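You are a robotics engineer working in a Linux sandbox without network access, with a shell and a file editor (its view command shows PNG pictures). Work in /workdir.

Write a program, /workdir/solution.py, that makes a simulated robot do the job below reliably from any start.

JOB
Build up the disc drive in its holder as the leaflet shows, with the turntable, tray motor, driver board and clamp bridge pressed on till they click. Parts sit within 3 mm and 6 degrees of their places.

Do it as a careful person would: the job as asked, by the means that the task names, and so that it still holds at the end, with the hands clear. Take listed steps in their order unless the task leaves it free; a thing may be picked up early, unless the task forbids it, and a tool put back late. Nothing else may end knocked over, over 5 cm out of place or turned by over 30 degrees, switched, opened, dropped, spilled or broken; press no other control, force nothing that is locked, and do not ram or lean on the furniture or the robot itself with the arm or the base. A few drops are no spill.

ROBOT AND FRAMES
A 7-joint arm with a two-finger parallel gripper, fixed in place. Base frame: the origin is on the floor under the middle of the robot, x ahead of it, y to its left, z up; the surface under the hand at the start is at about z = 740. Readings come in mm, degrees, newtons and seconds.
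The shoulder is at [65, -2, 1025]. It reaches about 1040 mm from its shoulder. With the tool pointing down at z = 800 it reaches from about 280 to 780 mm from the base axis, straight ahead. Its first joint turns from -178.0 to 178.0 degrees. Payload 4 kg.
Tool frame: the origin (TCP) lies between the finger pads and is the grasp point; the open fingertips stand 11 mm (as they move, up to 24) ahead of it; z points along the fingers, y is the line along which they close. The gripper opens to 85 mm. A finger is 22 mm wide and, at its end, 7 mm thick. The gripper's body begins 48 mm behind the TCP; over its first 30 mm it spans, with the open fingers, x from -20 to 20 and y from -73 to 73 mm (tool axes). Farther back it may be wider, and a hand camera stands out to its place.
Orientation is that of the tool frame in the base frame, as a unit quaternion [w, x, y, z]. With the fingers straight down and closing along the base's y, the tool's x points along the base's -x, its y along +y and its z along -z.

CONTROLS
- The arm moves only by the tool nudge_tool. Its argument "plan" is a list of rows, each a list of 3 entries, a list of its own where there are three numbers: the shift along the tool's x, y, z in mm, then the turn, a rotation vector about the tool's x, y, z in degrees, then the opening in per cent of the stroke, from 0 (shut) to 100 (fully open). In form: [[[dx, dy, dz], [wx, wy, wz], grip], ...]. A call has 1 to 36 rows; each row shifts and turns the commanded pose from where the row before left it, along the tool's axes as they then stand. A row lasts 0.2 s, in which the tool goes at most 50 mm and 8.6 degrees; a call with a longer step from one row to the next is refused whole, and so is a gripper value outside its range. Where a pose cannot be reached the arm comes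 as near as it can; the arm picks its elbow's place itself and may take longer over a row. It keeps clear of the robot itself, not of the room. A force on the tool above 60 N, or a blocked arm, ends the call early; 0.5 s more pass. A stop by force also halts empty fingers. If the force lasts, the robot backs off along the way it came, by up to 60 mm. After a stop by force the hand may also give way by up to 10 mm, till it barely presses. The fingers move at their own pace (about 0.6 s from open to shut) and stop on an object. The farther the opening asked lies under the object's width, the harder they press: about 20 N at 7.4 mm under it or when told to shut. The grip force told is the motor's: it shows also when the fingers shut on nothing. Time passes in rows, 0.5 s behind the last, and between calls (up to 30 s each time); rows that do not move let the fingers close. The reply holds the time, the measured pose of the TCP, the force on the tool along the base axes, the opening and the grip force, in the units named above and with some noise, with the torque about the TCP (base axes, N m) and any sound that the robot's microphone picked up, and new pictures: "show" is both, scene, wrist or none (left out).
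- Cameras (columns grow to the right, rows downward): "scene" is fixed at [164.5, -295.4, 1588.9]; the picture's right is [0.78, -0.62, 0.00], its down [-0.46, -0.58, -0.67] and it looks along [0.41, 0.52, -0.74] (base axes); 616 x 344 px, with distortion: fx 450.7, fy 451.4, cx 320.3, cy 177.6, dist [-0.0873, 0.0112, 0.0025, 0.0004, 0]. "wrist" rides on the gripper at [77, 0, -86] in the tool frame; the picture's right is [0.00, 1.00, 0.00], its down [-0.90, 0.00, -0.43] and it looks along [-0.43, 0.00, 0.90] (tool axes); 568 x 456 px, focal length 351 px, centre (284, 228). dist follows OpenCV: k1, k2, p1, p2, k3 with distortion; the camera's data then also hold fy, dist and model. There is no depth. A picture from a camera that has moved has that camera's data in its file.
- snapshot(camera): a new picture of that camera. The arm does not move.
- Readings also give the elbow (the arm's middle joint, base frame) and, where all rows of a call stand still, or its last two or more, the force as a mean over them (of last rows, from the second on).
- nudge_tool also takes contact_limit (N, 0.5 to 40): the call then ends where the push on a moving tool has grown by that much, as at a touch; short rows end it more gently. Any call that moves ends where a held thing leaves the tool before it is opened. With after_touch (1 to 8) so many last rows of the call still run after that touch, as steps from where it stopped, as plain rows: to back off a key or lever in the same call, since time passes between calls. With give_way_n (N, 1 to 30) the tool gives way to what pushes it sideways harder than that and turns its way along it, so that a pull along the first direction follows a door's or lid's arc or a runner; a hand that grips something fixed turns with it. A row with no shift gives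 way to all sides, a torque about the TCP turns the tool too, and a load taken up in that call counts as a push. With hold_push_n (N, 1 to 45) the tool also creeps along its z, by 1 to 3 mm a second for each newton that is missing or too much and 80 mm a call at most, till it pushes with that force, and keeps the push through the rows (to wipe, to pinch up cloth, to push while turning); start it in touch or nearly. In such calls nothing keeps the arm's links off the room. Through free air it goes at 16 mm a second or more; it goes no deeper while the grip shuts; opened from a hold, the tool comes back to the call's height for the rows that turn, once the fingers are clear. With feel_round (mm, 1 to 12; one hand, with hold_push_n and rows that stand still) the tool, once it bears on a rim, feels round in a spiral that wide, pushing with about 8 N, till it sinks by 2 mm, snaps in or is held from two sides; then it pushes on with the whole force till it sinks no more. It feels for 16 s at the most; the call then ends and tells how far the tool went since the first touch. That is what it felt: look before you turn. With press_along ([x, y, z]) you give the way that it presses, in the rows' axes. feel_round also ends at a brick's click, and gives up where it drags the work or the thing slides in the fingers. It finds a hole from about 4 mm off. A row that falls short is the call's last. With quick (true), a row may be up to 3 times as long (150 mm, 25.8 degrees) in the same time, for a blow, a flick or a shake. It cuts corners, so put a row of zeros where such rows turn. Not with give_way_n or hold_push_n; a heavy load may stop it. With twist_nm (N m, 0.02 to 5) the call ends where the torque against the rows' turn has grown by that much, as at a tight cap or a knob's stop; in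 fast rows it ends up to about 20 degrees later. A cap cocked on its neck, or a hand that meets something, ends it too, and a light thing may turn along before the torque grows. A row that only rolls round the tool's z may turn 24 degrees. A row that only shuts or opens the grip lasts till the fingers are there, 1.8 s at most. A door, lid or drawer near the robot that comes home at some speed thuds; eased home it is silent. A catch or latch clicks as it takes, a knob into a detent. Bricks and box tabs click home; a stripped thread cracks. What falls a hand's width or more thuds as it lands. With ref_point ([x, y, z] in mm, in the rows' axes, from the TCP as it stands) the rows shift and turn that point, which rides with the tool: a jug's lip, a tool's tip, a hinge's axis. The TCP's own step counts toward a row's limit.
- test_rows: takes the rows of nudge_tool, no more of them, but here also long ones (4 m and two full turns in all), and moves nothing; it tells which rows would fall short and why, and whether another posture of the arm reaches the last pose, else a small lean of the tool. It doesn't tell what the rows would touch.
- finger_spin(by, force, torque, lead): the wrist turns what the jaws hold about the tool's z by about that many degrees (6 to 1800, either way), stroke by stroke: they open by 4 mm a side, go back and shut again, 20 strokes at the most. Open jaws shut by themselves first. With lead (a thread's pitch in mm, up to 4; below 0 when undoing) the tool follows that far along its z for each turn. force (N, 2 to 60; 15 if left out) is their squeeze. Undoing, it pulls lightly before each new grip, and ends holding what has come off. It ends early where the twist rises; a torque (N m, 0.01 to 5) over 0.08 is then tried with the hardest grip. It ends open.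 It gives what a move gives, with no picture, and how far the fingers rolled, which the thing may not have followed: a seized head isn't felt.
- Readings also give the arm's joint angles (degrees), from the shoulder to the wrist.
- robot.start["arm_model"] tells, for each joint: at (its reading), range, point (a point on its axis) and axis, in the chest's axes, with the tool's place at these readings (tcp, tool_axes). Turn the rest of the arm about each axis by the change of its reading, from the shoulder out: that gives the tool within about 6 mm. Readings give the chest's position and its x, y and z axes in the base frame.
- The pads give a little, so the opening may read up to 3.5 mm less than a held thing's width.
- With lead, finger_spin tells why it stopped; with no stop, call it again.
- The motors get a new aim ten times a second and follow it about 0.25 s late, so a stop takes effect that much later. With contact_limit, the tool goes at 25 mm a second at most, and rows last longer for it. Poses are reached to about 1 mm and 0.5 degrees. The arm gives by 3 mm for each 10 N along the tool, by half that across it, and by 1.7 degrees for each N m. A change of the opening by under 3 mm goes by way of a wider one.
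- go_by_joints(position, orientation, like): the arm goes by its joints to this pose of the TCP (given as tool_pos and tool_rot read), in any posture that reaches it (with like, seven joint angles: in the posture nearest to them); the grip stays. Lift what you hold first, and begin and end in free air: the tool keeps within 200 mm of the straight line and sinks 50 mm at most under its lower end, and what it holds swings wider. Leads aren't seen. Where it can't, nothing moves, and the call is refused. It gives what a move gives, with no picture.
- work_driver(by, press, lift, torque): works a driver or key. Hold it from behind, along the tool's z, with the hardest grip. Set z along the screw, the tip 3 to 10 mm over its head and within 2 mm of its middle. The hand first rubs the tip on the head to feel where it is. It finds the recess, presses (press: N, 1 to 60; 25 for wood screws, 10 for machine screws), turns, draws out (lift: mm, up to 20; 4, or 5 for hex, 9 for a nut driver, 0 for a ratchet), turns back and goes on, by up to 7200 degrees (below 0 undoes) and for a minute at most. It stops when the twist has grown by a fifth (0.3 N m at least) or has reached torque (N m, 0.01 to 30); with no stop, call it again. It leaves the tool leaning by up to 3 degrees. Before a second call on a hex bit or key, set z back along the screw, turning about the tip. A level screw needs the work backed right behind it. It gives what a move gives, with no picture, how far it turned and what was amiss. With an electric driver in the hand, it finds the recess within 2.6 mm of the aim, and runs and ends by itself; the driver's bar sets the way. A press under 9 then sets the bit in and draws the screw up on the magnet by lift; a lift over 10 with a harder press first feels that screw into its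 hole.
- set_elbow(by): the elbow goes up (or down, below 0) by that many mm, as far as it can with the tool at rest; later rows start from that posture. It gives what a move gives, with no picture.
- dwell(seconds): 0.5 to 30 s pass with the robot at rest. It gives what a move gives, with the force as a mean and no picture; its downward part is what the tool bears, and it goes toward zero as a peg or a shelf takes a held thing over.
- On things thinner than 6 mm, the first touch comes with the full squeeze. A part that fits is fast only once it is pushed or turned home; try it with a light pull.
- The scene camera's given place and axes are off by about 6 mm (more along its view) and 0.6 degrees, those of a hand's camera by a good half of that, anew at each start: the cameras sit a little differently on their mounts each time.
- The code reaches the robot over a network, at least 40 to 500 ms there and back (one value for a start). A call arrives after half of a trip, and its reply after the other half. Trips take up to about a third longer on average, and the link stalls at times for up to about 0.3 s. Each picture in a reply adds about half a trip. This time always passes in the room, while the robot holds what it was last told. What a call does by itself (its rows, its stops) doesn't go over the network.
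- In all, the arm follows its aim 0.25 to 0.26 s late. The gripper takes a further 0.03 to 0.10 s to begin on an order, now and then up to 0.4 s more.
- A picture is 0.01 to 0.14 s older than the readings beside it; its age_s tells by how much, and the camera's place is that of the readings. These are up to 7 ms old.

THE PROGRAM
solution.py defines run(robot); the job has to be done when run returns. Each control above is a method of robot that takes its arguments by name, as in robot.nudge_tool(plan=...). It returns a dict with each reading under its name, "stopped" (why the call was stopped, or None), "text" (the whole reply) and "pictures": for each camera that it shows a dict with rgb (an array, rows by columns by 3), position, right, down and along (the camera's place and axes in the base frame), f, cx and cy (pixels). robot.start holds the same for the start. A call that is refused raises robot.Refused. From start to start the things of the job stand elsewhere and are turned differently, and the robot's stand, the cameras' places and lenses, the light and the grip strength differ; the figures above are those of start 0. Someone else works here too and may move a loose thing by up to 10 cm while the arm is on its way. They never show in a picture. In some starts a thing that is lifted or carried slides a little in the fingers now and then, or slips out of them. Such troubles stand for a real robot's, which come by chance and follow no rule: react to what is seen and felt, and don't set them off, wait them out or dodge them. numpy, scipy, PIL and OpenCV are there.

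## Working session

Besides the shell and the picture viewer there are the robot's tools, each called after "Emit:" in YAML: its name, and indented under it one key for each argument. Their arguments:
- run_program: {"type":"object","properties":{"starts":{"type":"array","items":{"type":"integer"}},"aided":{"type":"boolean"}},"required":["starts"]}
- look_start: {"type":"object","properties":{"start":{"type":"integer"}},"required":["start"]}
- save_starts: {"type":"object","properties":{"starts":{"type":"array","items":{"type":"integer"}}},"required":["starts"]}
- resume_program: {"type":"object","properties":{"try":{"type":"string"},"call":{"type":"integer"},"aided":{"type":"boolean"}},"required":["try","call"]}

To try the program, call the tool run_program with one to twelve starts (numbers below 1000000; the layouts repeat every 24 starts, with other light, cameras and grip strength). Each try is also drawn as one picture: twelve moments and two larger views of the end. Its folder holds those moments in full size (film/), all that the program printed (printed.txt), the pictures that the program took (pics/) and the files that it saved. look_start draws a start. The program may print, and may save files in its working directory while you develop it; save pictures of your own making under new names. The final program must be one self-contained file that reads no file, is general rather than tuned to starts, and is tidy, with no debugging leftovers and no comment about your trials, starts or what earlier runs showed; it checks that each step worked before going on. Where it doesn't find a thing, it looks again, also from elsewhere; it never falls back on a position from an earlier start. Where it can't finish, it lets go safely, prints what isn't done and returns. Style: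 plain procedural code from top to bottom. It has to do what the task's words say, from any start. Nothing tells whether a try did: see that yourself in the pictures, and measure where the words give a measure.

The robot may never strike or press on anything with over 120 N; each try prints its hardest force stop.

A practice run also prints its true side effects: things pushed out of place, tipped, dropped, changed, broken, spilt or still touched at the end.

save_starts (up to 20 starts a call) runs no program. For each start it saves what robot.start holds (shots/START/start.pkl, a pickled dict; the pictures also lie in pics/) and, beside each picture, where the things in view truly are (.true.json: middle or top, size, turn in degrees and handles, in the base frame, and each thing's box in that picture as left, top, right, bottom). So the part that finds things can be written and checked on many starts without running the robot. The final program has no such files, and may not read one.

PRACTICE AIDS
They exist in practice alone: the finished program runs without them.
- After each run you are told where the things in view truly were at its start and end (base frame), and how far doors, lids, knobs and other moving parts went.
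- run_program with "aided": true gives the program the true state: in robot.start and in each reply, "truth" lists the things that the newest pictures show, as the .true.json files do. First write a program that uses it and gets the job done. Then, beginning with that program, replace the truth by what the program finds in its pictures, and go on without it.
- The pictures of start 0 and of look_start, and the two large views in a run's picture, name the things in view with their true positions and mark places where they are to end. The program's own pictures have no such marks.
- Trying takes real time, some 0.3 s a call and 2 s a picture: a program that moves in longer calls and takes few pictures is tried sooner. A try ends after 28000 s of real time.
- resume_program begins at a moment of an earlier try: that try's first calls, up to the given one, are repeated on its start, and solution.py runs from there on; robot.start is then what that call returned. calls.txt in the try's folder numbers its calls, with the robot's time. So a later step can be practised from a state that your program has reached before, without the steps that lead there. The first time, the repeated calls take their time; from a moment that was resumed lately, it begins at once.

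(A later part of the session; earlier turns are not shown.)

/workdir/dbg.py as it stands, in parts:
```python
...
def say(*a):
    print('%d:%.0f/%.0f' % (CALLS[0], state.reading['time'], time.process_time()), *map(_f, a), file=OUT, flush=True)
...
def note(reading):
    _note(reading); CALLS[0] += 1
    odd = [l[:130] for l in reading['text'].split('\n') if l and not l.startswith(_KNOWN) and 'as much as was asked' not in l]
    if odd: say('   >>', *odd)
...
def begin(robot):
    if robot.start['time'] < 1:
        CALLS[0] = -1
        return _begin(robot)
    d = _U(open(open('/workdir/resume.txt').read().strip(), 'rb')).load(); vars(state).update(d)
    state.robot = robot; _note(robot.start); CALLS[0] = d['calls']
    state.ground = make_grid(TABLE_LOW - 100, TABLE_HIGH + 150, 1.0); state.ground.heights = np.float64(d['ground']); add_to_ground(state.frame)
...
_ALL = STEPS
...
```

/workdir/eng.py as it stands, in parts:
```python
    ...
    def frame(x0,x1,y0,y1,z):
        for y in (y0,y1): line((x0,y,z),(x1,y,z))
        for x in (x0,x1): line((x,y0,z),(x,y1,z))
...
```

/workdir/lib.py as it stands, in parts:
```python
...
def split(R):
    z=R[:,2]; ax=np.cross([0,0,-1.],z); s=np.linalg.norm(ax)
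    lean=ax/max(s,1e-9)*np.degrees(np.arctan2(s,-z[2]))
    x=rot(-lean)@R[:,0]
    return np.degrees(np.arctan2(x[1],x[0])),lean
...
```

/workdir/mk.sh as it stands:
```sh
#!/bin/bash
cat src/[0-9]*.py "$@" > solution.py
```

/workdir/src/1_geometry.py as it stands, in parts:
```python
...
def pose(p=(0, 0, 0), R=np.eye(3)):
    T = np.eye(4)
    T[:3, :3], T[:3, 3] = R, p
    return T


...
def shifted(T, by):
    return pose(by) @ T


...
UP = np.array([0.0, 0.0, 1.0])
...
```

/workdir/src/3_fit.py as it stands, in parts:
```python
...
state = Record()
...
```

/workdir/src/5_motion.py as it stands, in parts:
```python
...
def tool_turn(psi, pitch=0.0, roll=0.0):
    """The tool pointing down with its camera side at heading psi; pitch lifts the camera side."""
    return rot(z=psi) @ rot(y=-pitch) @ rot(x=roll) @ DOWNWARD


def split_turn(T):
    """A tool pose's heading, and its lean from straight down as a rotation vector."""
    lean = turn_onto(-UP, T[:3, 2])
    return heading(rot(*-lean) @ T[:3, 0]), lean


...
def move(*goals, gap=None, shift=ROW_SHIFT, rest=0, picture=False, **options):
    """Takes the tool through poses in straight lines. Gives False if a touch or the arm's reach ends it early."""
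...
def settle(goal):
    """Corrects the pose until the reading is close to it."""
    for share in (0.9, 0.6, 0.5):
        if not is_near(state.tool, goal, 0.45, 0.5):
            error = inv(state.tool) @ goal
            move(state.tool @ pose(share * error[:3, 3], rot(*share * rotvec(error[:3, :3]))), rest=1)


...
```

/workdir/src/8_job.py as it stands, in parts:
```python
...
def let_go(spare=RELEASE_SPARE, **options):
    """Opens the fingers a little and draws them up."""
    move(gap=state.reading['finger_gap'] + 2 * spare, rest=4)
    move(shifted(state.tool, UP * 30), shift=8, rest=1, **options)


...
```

Emit:
run_program:
  starts: [12,17,6,10]

```text
start 12: the program ran to its end; ended at 140 s after 50 calls; force stops 0; side effects: none; picture: runs/015_start12/film.png
truly, at the start (base frame, mm): orange damper middle [403.0, 167.0, 745.0], turned 129.0 degrees; orange damper middle [431.0, -136.0, 745.0], turned 29.0 degrees; blue damper middle [437.0, 322.0, 745.0], turned 115.0 degrees; blue damper middle [768.0, -84.0, 745.0], turned -175.0 degrees; motor deck middle [574.0, 417.0, 759.0], turned -127.0 degrees; guide rod middle [744.0, -50.0, 742.0], turned -157.0 degrees; guide rod middle [733.0, -187.0, 742.0], turned 102.0 degrees; laser sled middle [422.0, 39.0, 748.0], turned 139.0 degrees; large gear middle [728.0, 92.0, 746.0], turned 71.0 degrees; double gear middle [638.0, -18.0, 757.0], turned 57.0 degrees; disc clamper middle [655.0, -198.0, 749.0], turned 50.0 degrees; turntable middle [398.0, -222.0, 746.0], turned -77.0 degrees; tray motor middle [497.0, 21.0, 757.0], turned -75.0 degrees; driver board middle [680.0, -112.0, 762.0], turned -90.0 degrees; clamp bridge middle [683.0, 332.0, 762.0], turned -85.0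 degrees; parts board middle [595.0, -55.0, 751.0], turned -90.0 degrees
truly, at the end (base frame, mm): orange damper middle [403.0, 167.0, 745.0], turned 129.0 degrees; orange damper middle [431.0, -136.0, 745.0], turned 29.0 degrees; blue damper middle [437.0, 322.0, 745.0], turned 115.0 degrees; blue damper middle [768.0, -84.0, 745.0], turned -175.0 degrees; motor deck middle [574.0, 417.0, 759.0], turned -127.0 degrees; guide rod middle [744.0, -50.0, 742.0], turned -157.0 degrees; guide rod middle [733.0, -187.0, 742.0], turned 102.0 degrees; laser sled middle [422.0, 39.0, 748.0], turned 139.0 degrees; large gear middle [728.0, 92.0, 746.0], turned 71.0 degrees; double gear middle [638.0, -18.0, 757.0], turned 57.0 degrees; disc clamper middle [655.0, -198.0, 749.0], turned 50.0 degrees; turntable middle [398.0, -222.0, 746.0], turned -77.0 degrees; tray motor middle [512.0, 170.0, 758.0], turned -25.0 degrees; driver board middle [680.0, -112.0, 762.0], turned -90.0 degrees; clamp bridge middle [683.0, 332.0, 762.0], turned -85.0 degrees; drive frame middle [570.0, 150.0, 770.0], turned -90.0 degrees

start 17: the program ran to its end; ended at 165 s after 61 calls; force stops 0; side effects: none; picture: runs/015_start17/film.png
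truly, at the start (base frame, mm): orange damper middle [724.0, 192.0, 745.0], turned -52.0 degrees; orange damper middle [513.0, -14.0, 753.0], turned 8.0 degrees; blue damper middle [737.0, 344.0, 745.0], turned -62.0 degrees; blue damper middle [635.0, 118.0, 753.0], turned 77.0 degrees; motor deck middle [368.0, 459.0, 764.0], turned 6.0 degrees; guide rod middle [403.0, -23.0, 742.0], turned -157.0 degrees; guide rod middle [606.0, -102.0, 742.0], turned -175.0 degrees; laser sled middle [797.0, -63.0, 748.0], turned -151.0 degrees; large gear middle [433.0, 120.0, 746.0], turned 164.0 degrees; double gear middle [591.0, 87.0, 757.0], turned -19.0 degrees; disc clamper middle [557.0, 135.0, 757.0], turned 87.0 degrees; turntable middle [513.0, -80.0, 746.0], turned -171.0 degrees; tray motor middle [435.0, 291.0, 750.0], turned 117.0 degrees; driver board middle [680.0, -12.0, 762.0], turned -90.0 degrees; red plug middle [475.0, -156.0, 746.0], turned 90.0 degrees; white plug middle [516.0, -142.0, 746.0], turned 90.0 degrees
truly, at the end (base frame, mm): orange damper middle [724.0, 192.0, 745.0], turned -52.0 degrees; orange damper middle [513.0, -14.0, 753.0], turned 8.0 degrees; blue damper middle [737.0, 344.0, 745.0], turned -62.0 degrees; blue damper middle [635.0, 118.0, 753.0], turned 77.0 degrees; motor deck middle [368.0, 459.0, 764.0], turned 6.0 degrees; guide rod middle [403.0, -23.0, 742.0], turned -157.0 degrees; guide rod middle [606.0, -102.0, 742.0], turned -175.0 degrees; laser sled middle [797.0, -63.0, 748.0], turned -151.0 degrees; large gear middle [433.0, 120.0, 746.0], turned 164.0 degrees; double gear middle [591.0, 87.0, 757.0], turned -19.0 degrees; disc clamper middle [557.0, 135.0, 757.0], turned 87.0 degrees; turntable middle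 [513.0, -80.0, 746.0], turned -171.0 degrees; tray motor middle [512.0, 269.0, 758.0], turned 140.0 degrees; driver board middle [680.0, -12.0, 762.0], turned -90.0 degrees; clamp bridge middle [543.0, 461.0, 762.0], turned -78.0 degrees; drive frame middle [570.0, 250.0, 770.0], turned -90.0 degrees

start 6: the program ran to its end; ended at 160 s after 52 calls; force stops 0; side effects: none; picture: runs/015_start6/film.png
truly, at the start (base frame, mm): orange damper middle [864.0, 39.0, 745.0], turned -85.0 degrees; orange damper middle [574.0, 56.0, 753.0], turned 37.0 degrees; blue damper middle [413.0, 131.0, 745.0], turned -49.0 degrees; blue damper middle [445.0, 238.0, 745.0], turned -28.0 degrees; motor deck middle [507.0, 427.0, 764.0], turned 70.0 degrees; guide rod middle [442.0, 326.0, 742.0], turned -64.0 degrees; guide rod middle [668.0, 367.0, 742.0], turned 116.0 degrees; laser sled middle [432.0, 0.0, 748.0], turned -162.0 degrees; large gear middle [702.0, 226.0, 746.0], turned -13.0 degrees; double gear middle [745.0, 59.0, 749.0], turned 127.0 degrees; disc clamper middle [630.0, 85.0, 757.0], turned -84.0 degrees; turntable middle [673.0, -102.0, 746.0], turned -89.0 degrees; tray motor middle [435.0, 282.0, 750.0], turned 92.0 degrees; driver board middle [680.0, -12.0, 762.0], turned -90.0 degrees; clamp bridge middle [616.0, 456.0, 762.0], turned -100.0 degrees; drive frame middle [570.0, 250.0, 770.0], turned -90.0 degrees
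truly, at the end (base frame, mm): orange damper middle [864.0, 39.0, 745.0], turned -85.0 degrees; orange damper middle [574.0, 56.0, 753.0], turned 37.0 degrees; blue damper middle [413.0, 131.0, 745.0], turned -49.0 degrees; blue damper middle [445.0, 238.0, 745.0], turned -28.0 degrees; motor deck middle [507.0, 427.0, 764.0], turned 70.0 degrees; guide rod middle [442.0, 326.0, 742.0], turned -64.0 degrees; guide rod middle [668.0, 367.0, 742.0], turned 116.0 degrees; laser sled middle [432.0, 0.0, 748.0], turned -162.0 degrees; large gear middle [702.0, 226.0, 746.0], turned -13.0 degrees; double gear middle [745.0, 59.0, 749.0], turned 127.0 degrees; disc clamper middle [630.0, 85.0, 757.0], turned -84.0 degrees; turntable middle [673.0, -102.0, 746.0], turned -89.0 degrees; tray motor middle [511.0, 270.0, 759.0], turned 72.0 degrees; driver board middle [680.0, -12.0, 762.0], turned -90.0 degrees; clamp bridge middle [616.0, 456.0, 762.0], turned -100.0 degrees; drive frame middle [570.0, 250.0, 770.0], turned -90.0 degrees

start 10: the program ran to its end; ended at 171 s after 57 calls; force stops 0; side effects: none; picture: runs/015_start10/film.png
truly, at the start (base frame, mm): orange damper middle [449.0, 184.0, 745.0], turned 35.0 degrees; orange damper middle [725.0, 260.0, 745.0], turned -16.0 degrees; blue damper middle [448.0, -92.0, 745.0], turned -94.0 degrees; blue damper middle [701.0, 179.0, 745.0], turned -169.0 degrees; motor deck middle [455.0, 469.0, 754.0], turned -30.0 degrees; guide rod middle [749.0, 173.0, 742.0], turned -173.0 degrees; guide rod middle [620.0, 14.0, 750.0], turned 156.0 degrees; laser sled middle [605.0, -63.0, 752.0], turned -22.0 degrees; large gear middle [368.0, 256.0, 746.0], turned 90.0 degrees; double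 gear middle [416.0, 130.0, 749.0], turned 114.0 degrees; disc clamper middle [425.0, -10.0, 749.0], turned 3.0 degrees; turntable middle [396.0, -111.0, 746.0], turned 53.0 degrees; tray motor middle [735.0, 115.0, 750.0], turned 96.0 degrees; driver board middle [680.0, -12.0, 762.0], turned -90.0 degrees; clamp bridge middle [688.0, 455.0, 762.0], turned -105.0 degrees; drive frame middle [570.0, 250.0, 770.0], turned -90.0 degrees
truly, at the end (base frame, mm): orange damper middle [449.0, 184.0, 745.0], turned 35.0 degrees; orange damper middle [725.0, 260.0, 745.0], turned -16.0 degrees; blue damper middle [448.0, -92.0, 745.0], turned -94.0 degrees; blue damper middle [701.0, 179.0, 745.0], turned -169.0 degrees; motor deck middle [455.0, 469.0, 754.0], turned -30.0 degrees; guide rod middle [749.0, 173.0, 742.0], turned -173.0 degrees; guide rod middle [620.0, 14.0, 750.0], turned 156.0 degrees; laser sled middle [605.0, -63.0, 752.0], turned -22.0 degrees; large gear middle [368.0, 256.0, 746.0], turned 90.0 degrees; double gear middle [416.0, 130.0, 749.0], turned 114.0 degrees; disc clamper middle [425.0, -10.0, 749.0], turned 3.0 degrees; turntable middle [396.0, -111.0, 746.0], turned 53.0 degrees; tray motor middle [511.0, 270.0, 758.0], turned 141.0 degrees; driver board middle [680.0, -12.0, 762.0], turned -90.0 degrees; clamp bridge middle [688.0, 455.0, 762.0], turned -105.0 degrees; drive frame middle [570.0, 250.0, 770.0], turned -90.0 degrees
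Trying again: the tray motor is no longer where it was seen
```

```bash
cd /workdir; for r in runs/015_*; do echo == $r; cut -c1-230 $r/say.txt; done
```

```text
== runs/015_start10
7:18/1    >> out of reach, approached as far as the arm can: row 1
13:28/2    >> out of reach, approached as far as the arm can: row 1
29:75/24 frame [570.17 250.46 748.  ] -89.98 2 spot [354. 364. 740.]
29:75/24 ---- checkpoint 0
32:105/44 tray motor 0.46 [735.04 115.65 749.55] tilt 0.00 cost 1.47 True 23.80 6 (20.00 [  5.47 -15.04   0.  ]) (50.02 [ 12.28 -10.3    0.  ])
33:116/44 before grip 0.00
33:116/44 MISHAP the tray motor is no longer where it was seen
41:135/57 tray motor 0.48 [747.84  35.22 749.55] tilt 0.00 cost 1.45 True 23.80 6 (-0.00 [ -0. -16.   0.]) (50.02 [ 12.28 -10.3    0.  ])
42:145/57 before grip 0.30
45:149/57 down True [ 0.49 -1.28  0.01]
46:150/57 shut 23.60 [-0.1, -0.5, 0.8]
47:152/57 in hand 23.60 0.70 0.70 [ 0.13 -0.36  0.02] [ 0.02 -0.1   0.01]
48:155/57 in hand 23.60 0.67 0.67 [0.17 0.09 0.03] [ 0.07 -0.04  0.06]
53:161/57    >> heard: snap
53:161/57 lowered [-0.49 -0.24  1.55] [-0.2, -0.8, 0.0]
56:168/58 seated 0.64 0.46 [-0.06 -0.58 -1.73] [-0.51  0.28  0.  ]
== runs/015_start12
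7:19/1    >> out of reach, approached as far as the arm can: row 1
29:79/12    >> out of reach, approached as far as the arm can: row 1
29:79/24 frame [569.77 150.66 748.  ] -89.99 2 spot [358. 260. 740.]
29:79/24 ---- checkpoint 0
32:102/35 tray motor 0.54 [496.92  21.53 757.55] tilt 0.00 cost 1.38 True 23.80 6 (-0.01 [ -0. -16.   0.]) (50.00 [ 12.31 -10.23   0.  ])
33:111/35 before grip 0.31
38:117/35 down True [-0.42  1.13 -1.39]
39:119/35 shut 23.90 [-0.3, 0.2, 0.9]
40:121/35 in hand 23.90 0.63 0.63 [ 0.06 -0.3   0.02] [ 0.05 -0.08  0.04]
41:124/35 in hand 23.90 0.58 0.58 [ 0.08 -0.17  0.01] [-0.01  0.   -0.01]
46:130/35    >> heard: snap
46:130/35 lowered [-0.38  0.12  0.04] [0.6, -0.8, 1.3]
49:137/35 seated 0.60 0.44 [-0.33 -0.56 -1.31] [0.19 0.22 0.  ]
== runs/015_start17
7:17/1    >> out of reach, approached as far as the arm can: row 1
29:73/12    >> out of reach, approached as far as the arm can: row 1
29:73/22 frame [569.61 250.09 748.  ] -89.98 2 spot [366. 216. 740.]
29:73/23 ---- checkpoint 0
32:102/43 tray motor 0.51 [434.92 291.21 749.55] tilt 0.00 cost 1.35 True 23.80 6 (30.01 [  8.   -13.86   0.  ]) (50.02 [ 12.24 -10.25   0.  ])
33:112/43 before grip 0.31
38:118/43 down True [-0.24  0.29  0.81]
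39:119/43 shut 23.40 [0.0, -0.1, 0.3]
40:121/44 in hand 23.40 0.53 0.53 [ 0.19 -0.03  0.02] [-0.05 -0.09 -0.04]
41:124/44 in hand 23.40 0.62 0.62 [ 0.38 -0.07  0.01] [-0.02 -0.11 -0.01]
46:130/44 lowered [-0.24 -0.31  1.51] [0.1, 1.0, -0.1]
47:132/44 pushed 6 [0.16 0.39 1.21] [-1.0, 0.0, 4.9]
48:141/44    >> the tool went since the first touch: [-1.4, -0.8, 0.3] stopped in row 10: it sank and bears again, or is held from two sides; the commanded pose is now the measured one
48:141/44 pushed 8 [-1.34 -0.41  1.51] [-0.5, 1.5, 0.9]
49:144/44 pushed 16 [-0.84 -0.11  1.11] [-4.5, -2.1, 15.9]
50:146/44 eased [-1.04 -0.31  1.51] [0.7, 1.0, 0.9]
52:149/45 in hand 23.40 0.38 0.49 [-0.36  0.02  2.23] [ 0.07 -1.56  0.07]
57:155/45    >> heard: snap
57:155/45 lowered [0.44 0.21 0.8 ] [0.7, 0.0, 1.0]
60:162/45 seated 0.60 0.44 [ 0.19 -0.07 -0.58] [-0.26 -0.09 -0.  ]
== runs/015_start6
7:20/1    >> out of reach, approached as far as the arm can: row 1
13:32/2    >> out of reach, approached as far as the arm can: row 1
24:55/3    >> out of reach, approached as far as the arm can: row 1
31:86/12    >> out of reach, approached as far as the arm can: row 1
31:86/24 frame [569.74 250.16 748.  ] -89.98 2 spot [350. 368. 740.]
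31:86/24 ---- checkpoint 0
34:114/42 tray motor 0.54 [434.1  281.58 749.55] tilt 0.00 cost 1.55 True 23.80 6 (70.04 [15.04 -5.46  0.  ]) (50.02 [ 12.26 -10.25   0.  ])
35:126/42 before grip 0.32
38:130/42 down True [0.39 1.08 0.31]
39:132/42 shut 23.50 [0.1, -0.2, 0.1]
40:134/42 in hand 23.50 0.76 0.76 [-0.1  -0.05  0.02] [-0.05 -0.08 -0.04]
41:137/42 in hand 23.50 0.69 0.69 [0.1  0.16 0.01] [ 0.09 -0.08  0.08]
46:144/42 lowered [-0.24 -0.34  0.95] [-0.1, -1.2, 1.2]
47:146/42    >> heard: snap
47:146/42 pushed 6 [-0.04 -0.04  0.05] [-0.9, -0.1, 4.9]
48:149/42    >> heard: pop
48:149/42 eased [-0.64 -0.14  0.75] [0.4, 0.0, 0.8]
51:156/43 seated 0.61 0.40 [ 0.03 -0.54  0.44] [-0.69  0.33  0.  ]
```

```bash
cd /workdir; sed -n 44,50p runs/015_start6/calls.txt | cut -c1-200; cat > x1.py <<'E'

def run(robot):
    begin(robot)
    base = state.tool.copy()
    def row(d, rest=3, **o):
        state.sounds = []
        v = (np.array(d, float) @ state.tool[:3, :3]).tolist()
        note(robot.nudge_tool(plan=[[v, [0, 0, 0], 0]] + [[[0, 0, 0], [0, 0, 0], 0]] * rest, **o))
        return [l for l in state.reading['text'].splitlines() if l.startswith('heard')]
    def log(tag, s):
        r = state.reading; m = [l for l in r['text'].splitlines() if l.startswith('mean force')]
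        print(tag, (state.tool[:3, 3] - base[:3, 3] + [0, 0, 4.5]).round(1), m[0].split(':')[-1] if m else r['force'], r['moment'], *s, file=X, flush=True)
    X = open('x.txt', 'w')
    state.gap = 0
    for off in ((0, 0), (1, 0), (0, 1), (-1, 0)):
        settle(shifted(base, [*off, 0])); print('off', off, file=X)
        for k in range(24):
            s = row([0, 0, -0.5]); 
            if state.tool[2, 3] - base[2, 3] < -1.5: log('d', s)
            if state.reading['force'][2] > 9: break
        for k in range(30):
            s = row([0, 0, 0.5]); log('u', s)
            if state.tool[2, 3] - base[2, 3] > -1: break
E
echo /workdir/runs/015_start6/ck_31.pkl > resume.txt; sh mk.sh dbg.py x1.py
```

```text
44 140.9 s nudge_tool
45 142.1 s nudge_tool
46 143.7 s nudge_tool
47 146.4 s nudge_tool
48 149.2 s nudge_tool
49 150.8 s nudge_tool
50 152.6 s nudge_tool
```

Emit:
resume_program:
  try: "015_start6"
  call: 45

```text
start 6: the program ran to its end; ended at 387 s after 157 calls; force stops 0; side effects: dd motor is still touched; picture: runs/016_start6/film.png
truly, at the start (base frame, mm): orange damper middle [864.0, 39.0, 745.0], turned -85.0 degrees; orange damper middle [574.0, 56.0, 753.0], turned 37.0 degrees; blue damper middle [413.0, 131.0, 745.0], turned -49.0 degrees; blue damper middle [445.0, 238.0, 745.0], turned -28.0 degrees; motor deck middle [507.0, 427.0, 764.0], turned 70.0 degrees; guide rod middle [442.0, 326.0, 742.0], turned -64.0 degrees; guide rod middle [668.0, 367.0, 742.0], turned 116.0 degrees; laser sled middle [432.0, 0.0, 748.0], turned -162.0 degrees; large gear middle [702.0, 226.0, 746.0], turned -13.0 degrees; double gear middle [745.0, 59.0, 749.0], turned 127.0 degrees; disc clamper middle [630.0, 85.0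, 757.0], turned -84.0 degrees; turntable middle [673.0, -102.0, 746.0], turned -89.0 degrees; tray motor middle [435.0, 282.0, 750.0], turned 92.0 degrees; driver board middle [680.0, -12.0, 762.0], turned -90.0 degrees; clamp bridge middle [616.0, 456.0, 762.0], turned -100.0 degrees; drive frame middle [570.0, 250.0, 770.0], turned -90.0 degrees
truly, at the end (base frame, mm): orange damper middle [864.0, 39.0, 745.0], turned -85.0 degrees; orange damper middle [574.0, 56.0, 753.0], turned 37.0 degrees; blue damper middle [413.0, 131.0, 745.0], turned -49.0 degrees; blue damper middle [445.0, 238.0, 745.0], turned -28.0 degrees; motor deck middle [507.0, 427.0, 764.0], turned 70.0 degrees; guide rod middle [442.0, 326.0, 742.0], turned -64.0 degrees; guide rod middle [668.0, 367.0, 742.0], turned 116.0 degrees; laser sled middle [432.0, 0.0, 748.0], turned -162.0 degrees; large gear middle [702.0, 226.0, 746.0], turned -13.0 degrees; double gear middle [745.0, 59.0, 749.0], turned 127.0 degrees; disc clamper middle [630.0, 85.0, 757.0], turned -84.0 degrees; turntable middle [673.0, -102.0, 746.0], turned -89.0 degrees; tray motor middle [510.0, 269.0, 762.0], turned 73.0 degrees; driver board middle [680.0, -12.0, 762.0], turned -90.0 degrees; clamp bridge middle [616.0, 456.0, 762.0], turned -100.0 degrees; drive frame middle [570.0, 250.0, 770.0], turned -90.0 degrees
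```

```bash
cd /workdir; cat runs/016_start6/x.txt | tr -s ' ' | cut -c1-80 | awk '{printf "%s%s",$0,(NR%2?"   ||   ":"\n")}'
```

```text
off (0, 0)   ||   d [-1.2 0.5 2.3] [-0.05, 0.25, -0.12] [0.01, 0.03, 0.02]
d [-1.2 0.5 2.3] [-0.21, 0.0, 0.12] [0.0, -0.03, 0.01]   ||   d [-0.6 0.7 1.1] [0.44, 0.47, 0.16] [0.02, -0.04, 0.0]
d [-0.6 0.7 1.2] [0.46, 0.3, -0.02] [-0.02, -0.03, 0.0]   ||   d [-0.3 1.5 0. ] [-0.05, -0.62, -0.26] [-0.04, 0.02, 0.02]
d [-0.2 1.5 0. ] [0.11, -0.31, -0.24] [-0.03, 0.02, 0.0]   ||   d [-0.1 1.6 -0.3] [0.02, 0.05, 1.57] [0.01, -0.03, 0.05]
d [-0.2 1.4 -0.3] [0.37, -0.02, 2.13] [0.0, 0.0, 0.0]   ||   d [-0.2 1.4 -0.3] [-0.19, -0.08, 2.67] [0.03, 0.01, 0.02]
d [-0.2 1.4 -0.3] [0.17, 0.11, 2.96] [0.04, 0.0, 0.02]   ||   d [-0.2 1.5 -0.4] [-0.62, -0.46, 4.52] [-0.04, -0.01, 0.02]
d [-0.2 1.5 -0.4] [-0.51, -0.39, 4.58] [0.01, 0.01, -0.02]   ||   d [-0.2 1.6 -0.5] [-1.04, -0.09, 5.95] [-0.06, 0.03, -0.02]
d [-0.1 1.6 -0.5] [-1.25, -0.28, 6.04] [-0.03, 0.04, -0.01]   ||   d [ 0.1 1.5 -0.7] [-1.47, -0.9, 7.87] [-0.1, 0.04, -0.05] heard: snap
d [ 0.2 1.6 -0.7] [-2.2, -1.06, 9.66] [-0.1, 0.04, -0.1] heard: pop   ||   u [ 0.4 1.7 -0.7] [-2.17, -1.07, 9.59] [-0.06, 0.01, -0.07]
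u [ 0.5 1.7 -0.7] [-1.66, -0.55, 8.25] [-0.1, -0.05, -0.05]   ||   u [ 0.5 1.6 -0.6] [-0.25, 0.86, 5.82] [-0.08, -0.02, -0.07]
u [ 0.4 1.7 -0.6] [0.57, -0.38, 4.55] [-0.04, -0.04, -0.07] heard: snap   ||   u [ 0.4 1.7 -0.6] [0.3, -0.26, 4.12] [-0.04, -0.01, -0.03]
u [ 0.4 1.6 -0.5] [0.0, 0.72, 4.01] [-0.03, -0.01, -0.01]   ||   u [-0.3 1.3 -0.2] [0.94, 0.35, 2.9] [0.05, -0.02, 0.06] heard: pop
u [-0.3 1.2 -0.3] [1.02, 0.04, 3.05] [0.0, -0.04, 0.02]   ||   u [-0.3 1.1 -0.2] [0.36, 0.09, 1.88] [-0.01, -0.04, -0.02]
u [-0.3 1.1 -0.1] [0.13, 0.08, 0.82] [0.0, -0.01, 0.01]   ||   u [-0.3 1.1 -0.1] [-0.22, -0.07, 0.78] [-0.01, -0.03, -0.04]
u [0.6 0.8 0. ] [-0.2, 0.45, 0.34] [0.03, 0.02, 0.0]   ||   u [-0.1 0.9 0.8] [0.17, 0.15, -0.05] [0.0, -0.03, 0.0]
u [0. 0.9 1.8] [-0.07, 0.09, 0.06] [-0.01, 0.03, 0.0]   ||   u [-0.1 0.9 1.7] [0.0, -0.12, -0.41] [-0.01, -0.01, 0.0]
u [-0.7 0.6 2.8] [-0.06, 0.23, -0.35] [0.01, -0.01, 0.0]   ||   u [-0.7 0.6 2.8] [-0.07, -0.14, -0.45] [-0.02, 0.04, -0.01]
u [-0.7 0.4 4.3] [0.0, -0.18, -0.09] [0.02, 0.01, -0.01]   ||   off (1, 0)
d [1.7 0.6 2.8] [0.4, 0.03, -0.13] [0.01, 0.03, -0.01]   ||   d [1.7 0.6 2.8] [0.12, 0.13, -0.14] [0.02, 0.02, 0.02]
d [1.4 0.6 1.8] [-0.55, 0.07, -0.27] [0.01, 0.05, -0.01]   ||   d [1.6 0.6 1.4] [-2.13, 0.69, 1.45] [0.01, 0.06, -0.03]
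d [1.6 0.6 1.4] [-2.25, 0.82, 1.75] [0.0, 0.05, 0.01]   ||   d [1.5 0.6 1.3] [-2.76, 0.89, 2.18] [0.03, 0.05, 0.01]
d [1.5 0.7 1.3] [-2.56, 1.0, 2.38] [0.0, 0.04, 0.0]   ||   d [1.2 0.8 1. ] [-2.64, -0.07, 4.08] [0.02, 0.02, 0.02]
d [ 1.2 0.7 -0.3] [-2.9, 0.51, 2.24] [-0.02, 0.07, -0.02]   ||   d [ 1.1 0.8 -0.6] [-3.18, 0.22, 4.38] [-0.01, 0.07, -0.01] heard: snap
d [ 1.1 0.8 -0.6] [-3.34, 0.35, 3.83] [-0.01, 0.07, 0.01]   ||   d [ 1.1 0.8 -0.6] [-4.21, -0.96, 5.27] [-0.02, 0.03, 0.01]
d [ 1.1 0.8 -0.6] [-3.96, 0.62, 5.95] [-0.02, 0.08, -0.02]   ||   d [ 1.1 0.8 -0.6] [-4.12, 0.08, 6.28] [-0.04, 0.1, 0.01]
d [ 1.1 0.8 -0.7] [-4.69, -0.28, 7.77] [-0.06, 0.13, -0.02]   ||   d [ 1.1 0.8 -0.7] [-4.54, -0.43, 7.99] [-0.03, 0.12, 0.01]
d [ 1.1 0.8 -0.7] [-5.5, -0.66, 9.84] [-0.05, 0.14, 0.02]   ||   d [ 1.1 0.9 -0.7] [-5.86, -1.95, 10.47] [-0.05, 0.1, -0.02]
u [ 1.1 0.9 -0.7] [-5.95, -1.85, 10.66] [-0.02, 0.12, 0.01]   ||   u [ 1.1 0.9 -0.7] [-5.41, -1.65, 8.97] [-0.04, 0.11, -0.02]
u [ 1.1 0.9 -0.7] [-5.47, -1.49, 8.79] [-0.07, 0.09, -0.06]   ||   u [ 1.1 1. -0.7] [-4.77, -1.41, 6.73] [-0.04, 0.09, 0.03]
u [ 1.1 1. -0.7] [-5.31, -0.31, 5.63] [-0.02, 0.09, 0.03]   ||   u [ 1.2 0.9 -0.6] [-3.31, 0.62, 4.92] [-0.03, 0.12, -0.02]
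u [ 1.2 0.9 -0.6] [-3.0, 0.93, 2.79] [-0.01, 0.05, 0.0]   ||   u [ 1.2 0.9 -0.6] [-3.17, 1.16, 2.97] [0.0, 0.06, -0.02]
u [ 1.2 0.9 -0.6] [-2.88, 0.96, 2.71] [0.0, 0.05, -0.02]   ||   u [ 1.2 0.9 -0.6] [-2.45, 1.3, 0.95] [0.0, 0.06, 0.01]
u [ 1.2 0.9 -0.6] [-2.1, 0.92, 0.66] [-0.02, -0.01, 0.03]   ||   u [1.2 0.6 0. ] [-2.02, 1.12, -0.45] [0.02, 0.11, 0.0] heard: pop
u [1.2 0.6 0.1] [-2.41, 0.92, 0.0] [0.0, 0.06, -0.01]   ||   u [1.3 0.6 0.2] [-2.32, 1.51, -1.06] [0.03, 0.06, 0.0]
u [1.3 0.6 0.5] [-2.19, 1.46, -1.09] [0.02, 0.08, -0.01]   ||   u [2.1 0.3 2.4] [0.19, 0.01, -0.55] [-0.01, 0.03, -0.02]
u [2.1 0.3 2.4] [-0.13, 0.0, -0.07] [-0.03, -0.01, 0.03]   ||   u [2.1 0.1 3.4] [-0.48, 0.07, -0.2] [0.01, 0.01, 0.01]
u [2.5 1. 4.4] [-0.17, -0.13, -0.32] [-0.02, 0.01, -0.03]   ||   off (0, 1)
d [-0.2 -0.1 2.1] [-0.15, 0.24, -0.09] [0.01, 0.02, 0.0]   ||   d [0.4 1.1 2. ] [0.1, 0.07, -0.38] [-0.04, -0.01, -0.01]
d [0.3 1.1 1. ] [0.0, -0.29, -0.2] [-0.01, 0.02, 0.03]   ||   d [0.3 1.1 1. ] [-0.04, -0.01, -0.28] [-0.01, -0.04, 0.0]
d [0.2 0.8 0.1] [-0.01, 0.14, 0.04] [-0.05, 0.0, 0.01]   ||   d [0.2 0.8 0.1] [-0.12, 0.29, -0.15] [0.03, 0.02, 0.05]
d [ 0.3 0.8 -0.1] [0.21, 0.36, 1.69] [0.01, -0.03, -0.01]   ||   d [ 0.2 0.8 -0.2] [-0.02, -0.2, 2.54] [-0.01, -0.03, -0.01]
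d [ 0.4 1.1 -0.8] [-0.05, -0.16, 4.08] [-0.04, 0.01, -0.04] heard: snap   ||   d [ 0.4 1.1 -0.8] [-0.39, 0.16, 3.84] [-0.05, -0.02, -0.01]
d [ 0.4 1.1 -0.8] [-0.39, -0.12, 4.38] [-0.02, 0.05, -0.06]   ||   d [ 0.4 1.1 -0.9] [-1.04, -0.44, 6.32] [-0.09, 0.06, -0.03]
d [ 0.5 1.1 -0.9] [-0.61, -0.59, 6.29] [-0.08, 0.01, -0.05] heard: pop   ||   d [ 0.6 1.1 -0.9] [-1.71, -0.65, 7.96] [-0.07, 0.03, -0.04]
d [ 0.6 1.2 -0.9] [-1.6, -0.78, 8.16] [-0.09, 0.01, -0.07]   ||   d [ 0.7 1.2 -0.9] [-2.35, -0.9, 10.12] [-0.1, 0.06, -0.09]
u [ 0.6 1.3 -0.9] [-0.71, -1.18, 8.09] [-0.05, 0.02, -0.04]   ||   u [ 0.6 1.3 -0.9] [-0.5, -0.92, 7.42] [-0.08, -0.02, -0.08]
u [ 0.7 1.4 -0.9] [-1.23, -0.31, 6.33] [-0.09, -0.01, -0.05]   ||   u [ 0.7 1.4 -0.9] [-1.47, -0.59, 6.37] [-0.09, -0.04, -0.08]
u [ 0.6 1.4 -0.9] [0.38, -0.17, 4.26] [-0.06, -0.02, -0.06]   ||   u [ 0.5 1.5 -0.6] [0.01, 0.08, 3.08] [-0.02, 0.02, -0.01] heard: snap
u [ 0.6 1.4 -0.7] [-0.68, -0.19, 3.24] [-0.03, 0.0, -0.01]   ||   u [ 0.6 1.4 -0.7] [-0.04, 0.03, 2.81] [-0.06, -0.02, 0.02]
u [ 0.2 0.8 -0.5] [0.28, 0.29, 1.86] [-0.02, -0.02, 0.01] heard: pop   ||   u [ 0.1 0.8 -0.6] [0.04, 0.23, 2.51] [0.02, -0.02, 0.0]
u [ 0.1 0.6 -0.2] [0.32, 0.15, 1.2] [0.01, -0.03, -0.04]   ||   u [ 0.1 0.6 -0.1] [0.4, 0.16, 0.41] [0.01, -0.01, 0.0]
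u [0.1 0.6 1.1] [-0.18, 0.29, -0.11] [0.01, -0.01, -0.01]   ||   u [0.1 0.6 1.1] [-0.01, -0.11, -0.38] [-0.01, -0.03, -0.01]
u [0.1 0.8 2.1] [-0.16, -0.28, -0.36] [-0.02, 0.0, -0.03]   ||   u [0. 0.7 2.8] [-0.06, 0.3, -0.16] [-0.02, -0.03, 0.03]
u [0.2 0.6 3.9] [-0.24, 0.31, -0.06] [-0.03, -0.01, 0.01]   ||   off (-1, 0)
d [-1.5 0.8 2.3] [0.21, 0.07, -0.03] [0.04, -0.05, -0.02]   ||   d [-0.9 0.8 1.6] [1.15, 0.14, 0.0] [0.0, -0.03, 0.01]
d [-0.8 0.8 1.6] [1.12, -0.16, 0.25] [0.03, -0.03, -0.01]   ||   d [-0.5 0.8 0.5] [0.95, -0.16, 0.48] [0.02, -0.01, 0.02]
d [-0.5 0.8 0.4] [1.28, 0.36, -0.03] [0.01, -0.03, -0.01]   ||   d [-0.5 0.8 0. ] [0.35, -0.06, 1.68] [0.01, 0.0, -0.03]
d [-0.5 0.4 0.1] [1.31, 1.26, 0.7] [0.04, -0.07, 0.01]   ||   d [-0.3 0.4 -0.2] [0.55, 0.75, 2.01] [0.05, -0.03, 0.01]
d [-0.2 0.5 -0.4] [0.92, 1.05, 1.6] [0.01, 0.01, 0.0] heard: snap   ||   d [-0.2 0.6 -0.5] [2.38, 0.02, 2.69] [-0.02, 0.03, 0.0]
d [-0.2 0.6 -0.5] [1.8, -0.15, 4.4] [-0.03, 0.06, 0.01]   ||   d [-0.2 0.6 -0.5] [1.65, -0.62, 4.26] [-0.01, 0.06, 0.03]
d [-0.2 0.5 -0.7] [-0.08, -0.39, 6.02] [-0.04, 0.04, -0.01]   ||   d [-0.2 0.5 -0.7] [0.0, -0.15, 6.62] [-0.02, 0.08, 0.02]
d [-0.2 0.5 -0.7] [-0.15, -0.32, 6.67] [-0.01, 0.05, 0.0]   ||   d [-0.2 0.6 -0.7] [-0.73, -0.56, 8.58] [-0.01, 0.1, -0.03] heard: pop
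d [-0.2 0.7 -0.7] [0.69, -1.09, 8.07] [-0.08, 0.07, -0.06] heard: snap   ||   d [-0.2 0.8 -0.7] [-0.09, -1.52, 9.76] [-0.03, 0.07, 0.02] heard: pop
d [-0.2 0.9 -0.8] [-0.48, -2.16, 11.08] [-0.02, 0.09, 0.03]   ||   u [-0.2 1.3 -0.7] [-0.13, -1.4, 9.84] [-0.07, 0.05, -0.05]
u [-0.2 1.3 -0.7] [0.08, -1.58, 9.76] [-0.03, 0.07, 0.01]   ||   u [-0.3 1.4 -0.7] [0.31, -1.27, 8.38] [-0.05, 0.03, -0.04]
u [-0.3 1.5 -0.7] [0.47, -0.83, 8.17] [-0.07, 0.01, -0.02]   ||   u [-0.5 1.5 -0.7] [1.87, 0.29, 5.73] [-0.02, -0.04, -0.02] heard: snap
u [-0.4 1.5 -0.7] [0.69, 0.82, 5.89] [0.01, -0.03, -0.01]   ||   u [-0.4 1.4 -0.7] [1.46, 1.17, 4.14] [-0.02, 0.0, 0.03]
u [-0.4 1.4 -0.7] [1.33, 1.18, 4.54] [-0.01, -0.01, -0.01]   ||   u [-0.4 1.4 -0.7] [1.41, -0.28, 4.39] [0.02, 0.01, 0.05]
u [-0.4 1.4 -0.7] [1.34, -0.05, 3.08] [-0.01, -0.03, 0.0]   ||   u [-0.4 1. -0.5] [2.75, 0.98, 0.8] [0.04, -0.07, -0.01]
u [-0.4 0.9 -0.5] [2.47, 1.08, 0.99] [0.01, -0.01, -0.01]   ||   u [-0.4 0.4 -0.4] [2.93, 1.87, -0.95] [0.05, -0.06, 0.03]
u [-0.4 0.4 -0.4] [3.1, 2.09, -0.85] [0.01, -0.05, -0.04]   ||   u [-0.4 0.4 -0.2] [2.94, 1.18, -2.18] [0.06, -0.07, 0.04]
u [-0.8 0.5 1.1] [3.83, 1.22, -1.09] [0.02, -0.09, 0.0] heard: pop   ||   u [-1.2 0.5 1.7] [2.29, 1.39, 0.73] [0.02, -0.07, -0.03]
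u [-1.5 0.3 2.8] [0.42, -0.21, -0.23] [0.02, 0.0, -0.02]   ||   u [-1.3 0.3 2.9] [0.16, -0.19, -0.51] [-0.05, -0.01, 0.01]
u [-1.2 0.3 3.7] [0.05, 0.35, -0.37] [0.0, 0.0, -0.02]   ||   
```

```bash
cd /workdir
cat > x1.py <<'E'

def run(robot):
    begin(robot)
    base = state.tool.copy()
    state.gap = 0
    a = shifted(base, [0, 0.5, 0]); b = shifted(a, -UP * 7.5)
    move(a, b, shifted(b, UP*0.2), a, b, shifted(b, UP*0.2), a, b, shift=1.5, rest=2); say('three', state.reading['force'])
    move(a, shift=1.5, rest=2); say('up')
    move(shifted(a, -UP * 3.3), shift=1.5, rest=2); say('just over', state.tool[:3, 3] - base[:3, 3], state.reading['force'])
    let_go()
    seat = state.frame.T @ _ALL[10].seat
    T = pose(seat[:3, 3] + UP * (19.1 + 24.1), tool_turn(split_turn(state.tool)[0]))
    move(shifted(T, UP * 20), gap=0, rest=4); settle(shifted(T, UP * 6))
    for f in (4, 8, 14):
        move(shifted(T, -UP * 8), shift=2, contact_limit=f); say('press', f, state.tool[:3, 3] - T[:3, 3], state.reading['force'])
    move(shifted(T, UP * 30), shift=6, rest=2); say('end')
E
sh mk.sh dbg.py x1.py
```

```text
(no output)
```

Emit:
resume_program:
  try: "015_start6"
  call: 45

```text
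start 6: the program ran to its end; ended at 168 s after 13 calls; force stops 0; side effects: none; picture: runs/017_start6/film.png
truly, at the start (base frame, mm): orange damper middle [864.0, 39.0, 745.0], turned -85.0 degrees; orange damper middle [574.0, 56.0, 753.0], turned 37.0 degrees; blue damper middle [413.0, 131.0, 745.0], turned -49.0 degrees; blue damper middle [445.0, 238.0, 745.0], turned -28.0 degrees; motor deck middle [507.0, 427.0, 764.0], turned 70.0 degrees; guide rod middle [442.0, 326.0, 742.0], turned -64.0 degrees; guide rod middle [668.0, 367.0, 742.0], turned 116.0 degrees; laser sled middle [432.0, 0.0, 748.0], turned -162.0 degrees; large gear middle [702.0, 226.0, 746.0], turned -13.0 degrees; double gear middle [745.0, 59.0, 749.0], turned 127.0 degrees; disc clamper middle [630.0, 85.0, 757.0], turned -84.0 degrees; turntable middle [673.0, -102.0, 746.0], turned -89.0 degrees; tray motor middle [435.0, 282.0, 750.0], turned 92.0 degrees; driver board middle [680.0, -12.0, 762.0], turned -90.0 degrees; clamp bridge middle [616.0, 456.0, 762.0], turned -100.0 degrees; drive frame middle [570.0, 250.0, 770.0], turned -90.0 degrees
truly, at the end (base frame, mm): orange damper middle [864.0, 39.0, 745.0], turned -85.0 degrees; orange damper middle [574.0, 56.0, 753.0], turned 37.0 degrees; blue damper middle [413.0, 131.0, 745.0], turned -49.0 degrees; blue damper middle [445.0, 238.0, 745.0], turned -28.0 degrees; motor deck middle [507.0, 427.0, 764.0], turned 70.0 degrees; guide rod middle [442.0, 326.0, 742.0], turned -64.0 degrees; guide rod middle [668.0, 367.0, 742.0], turned 116.0 degrees; laser sled middle [432.0, 0.0, 748.0], turned -162.0 degrees; large gear middle [702.0, 226.0, 746.0], turned -13.0 degrees; double gear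 middle [745.0, 59.0, 749.0], turned 127.0 degrees; disc clamper middle [630.0, 85.0, 757.0], turned -84.0 degrees; turntable middle [673.0, -102.0, 746.0], turned -89.0 degrees; tray motor middle [512.0, 270.0, 758.0], turned 72.0 degrees; driver board middle [680.0, -12.0, 762.0], turned -90.0 degrees; clamp bridge middle [616.0, 456.0, 762.0], turned -100.0 degrees; drive frame middle [570.0, 250.0, 770.0], turned -90.0 degrees
```

```bash
cd /workdir; cat runs/017_start6/say.txt
```

```text
32:147/2 three [-1.1, -0.4, 5.9]
33:149/3 up
34:150/3 just over [ 0.4  0.4 -3.4] [-1.1, 0.6, 1.0]
41:162/3    >> heard: snap
41:162/3 press 4 [ 0.47 -0.59 -0.23] [-0.7, -0.6, 1.0]
42:164/3 press 8 [-0.03 -0.59 -0.13] [0.1, -0.2, 0.3]
43:165/3 press 14 [ 1.47  0.21 -0.23] [0.4, 0.0, 1.1]
44:168/3 end
```

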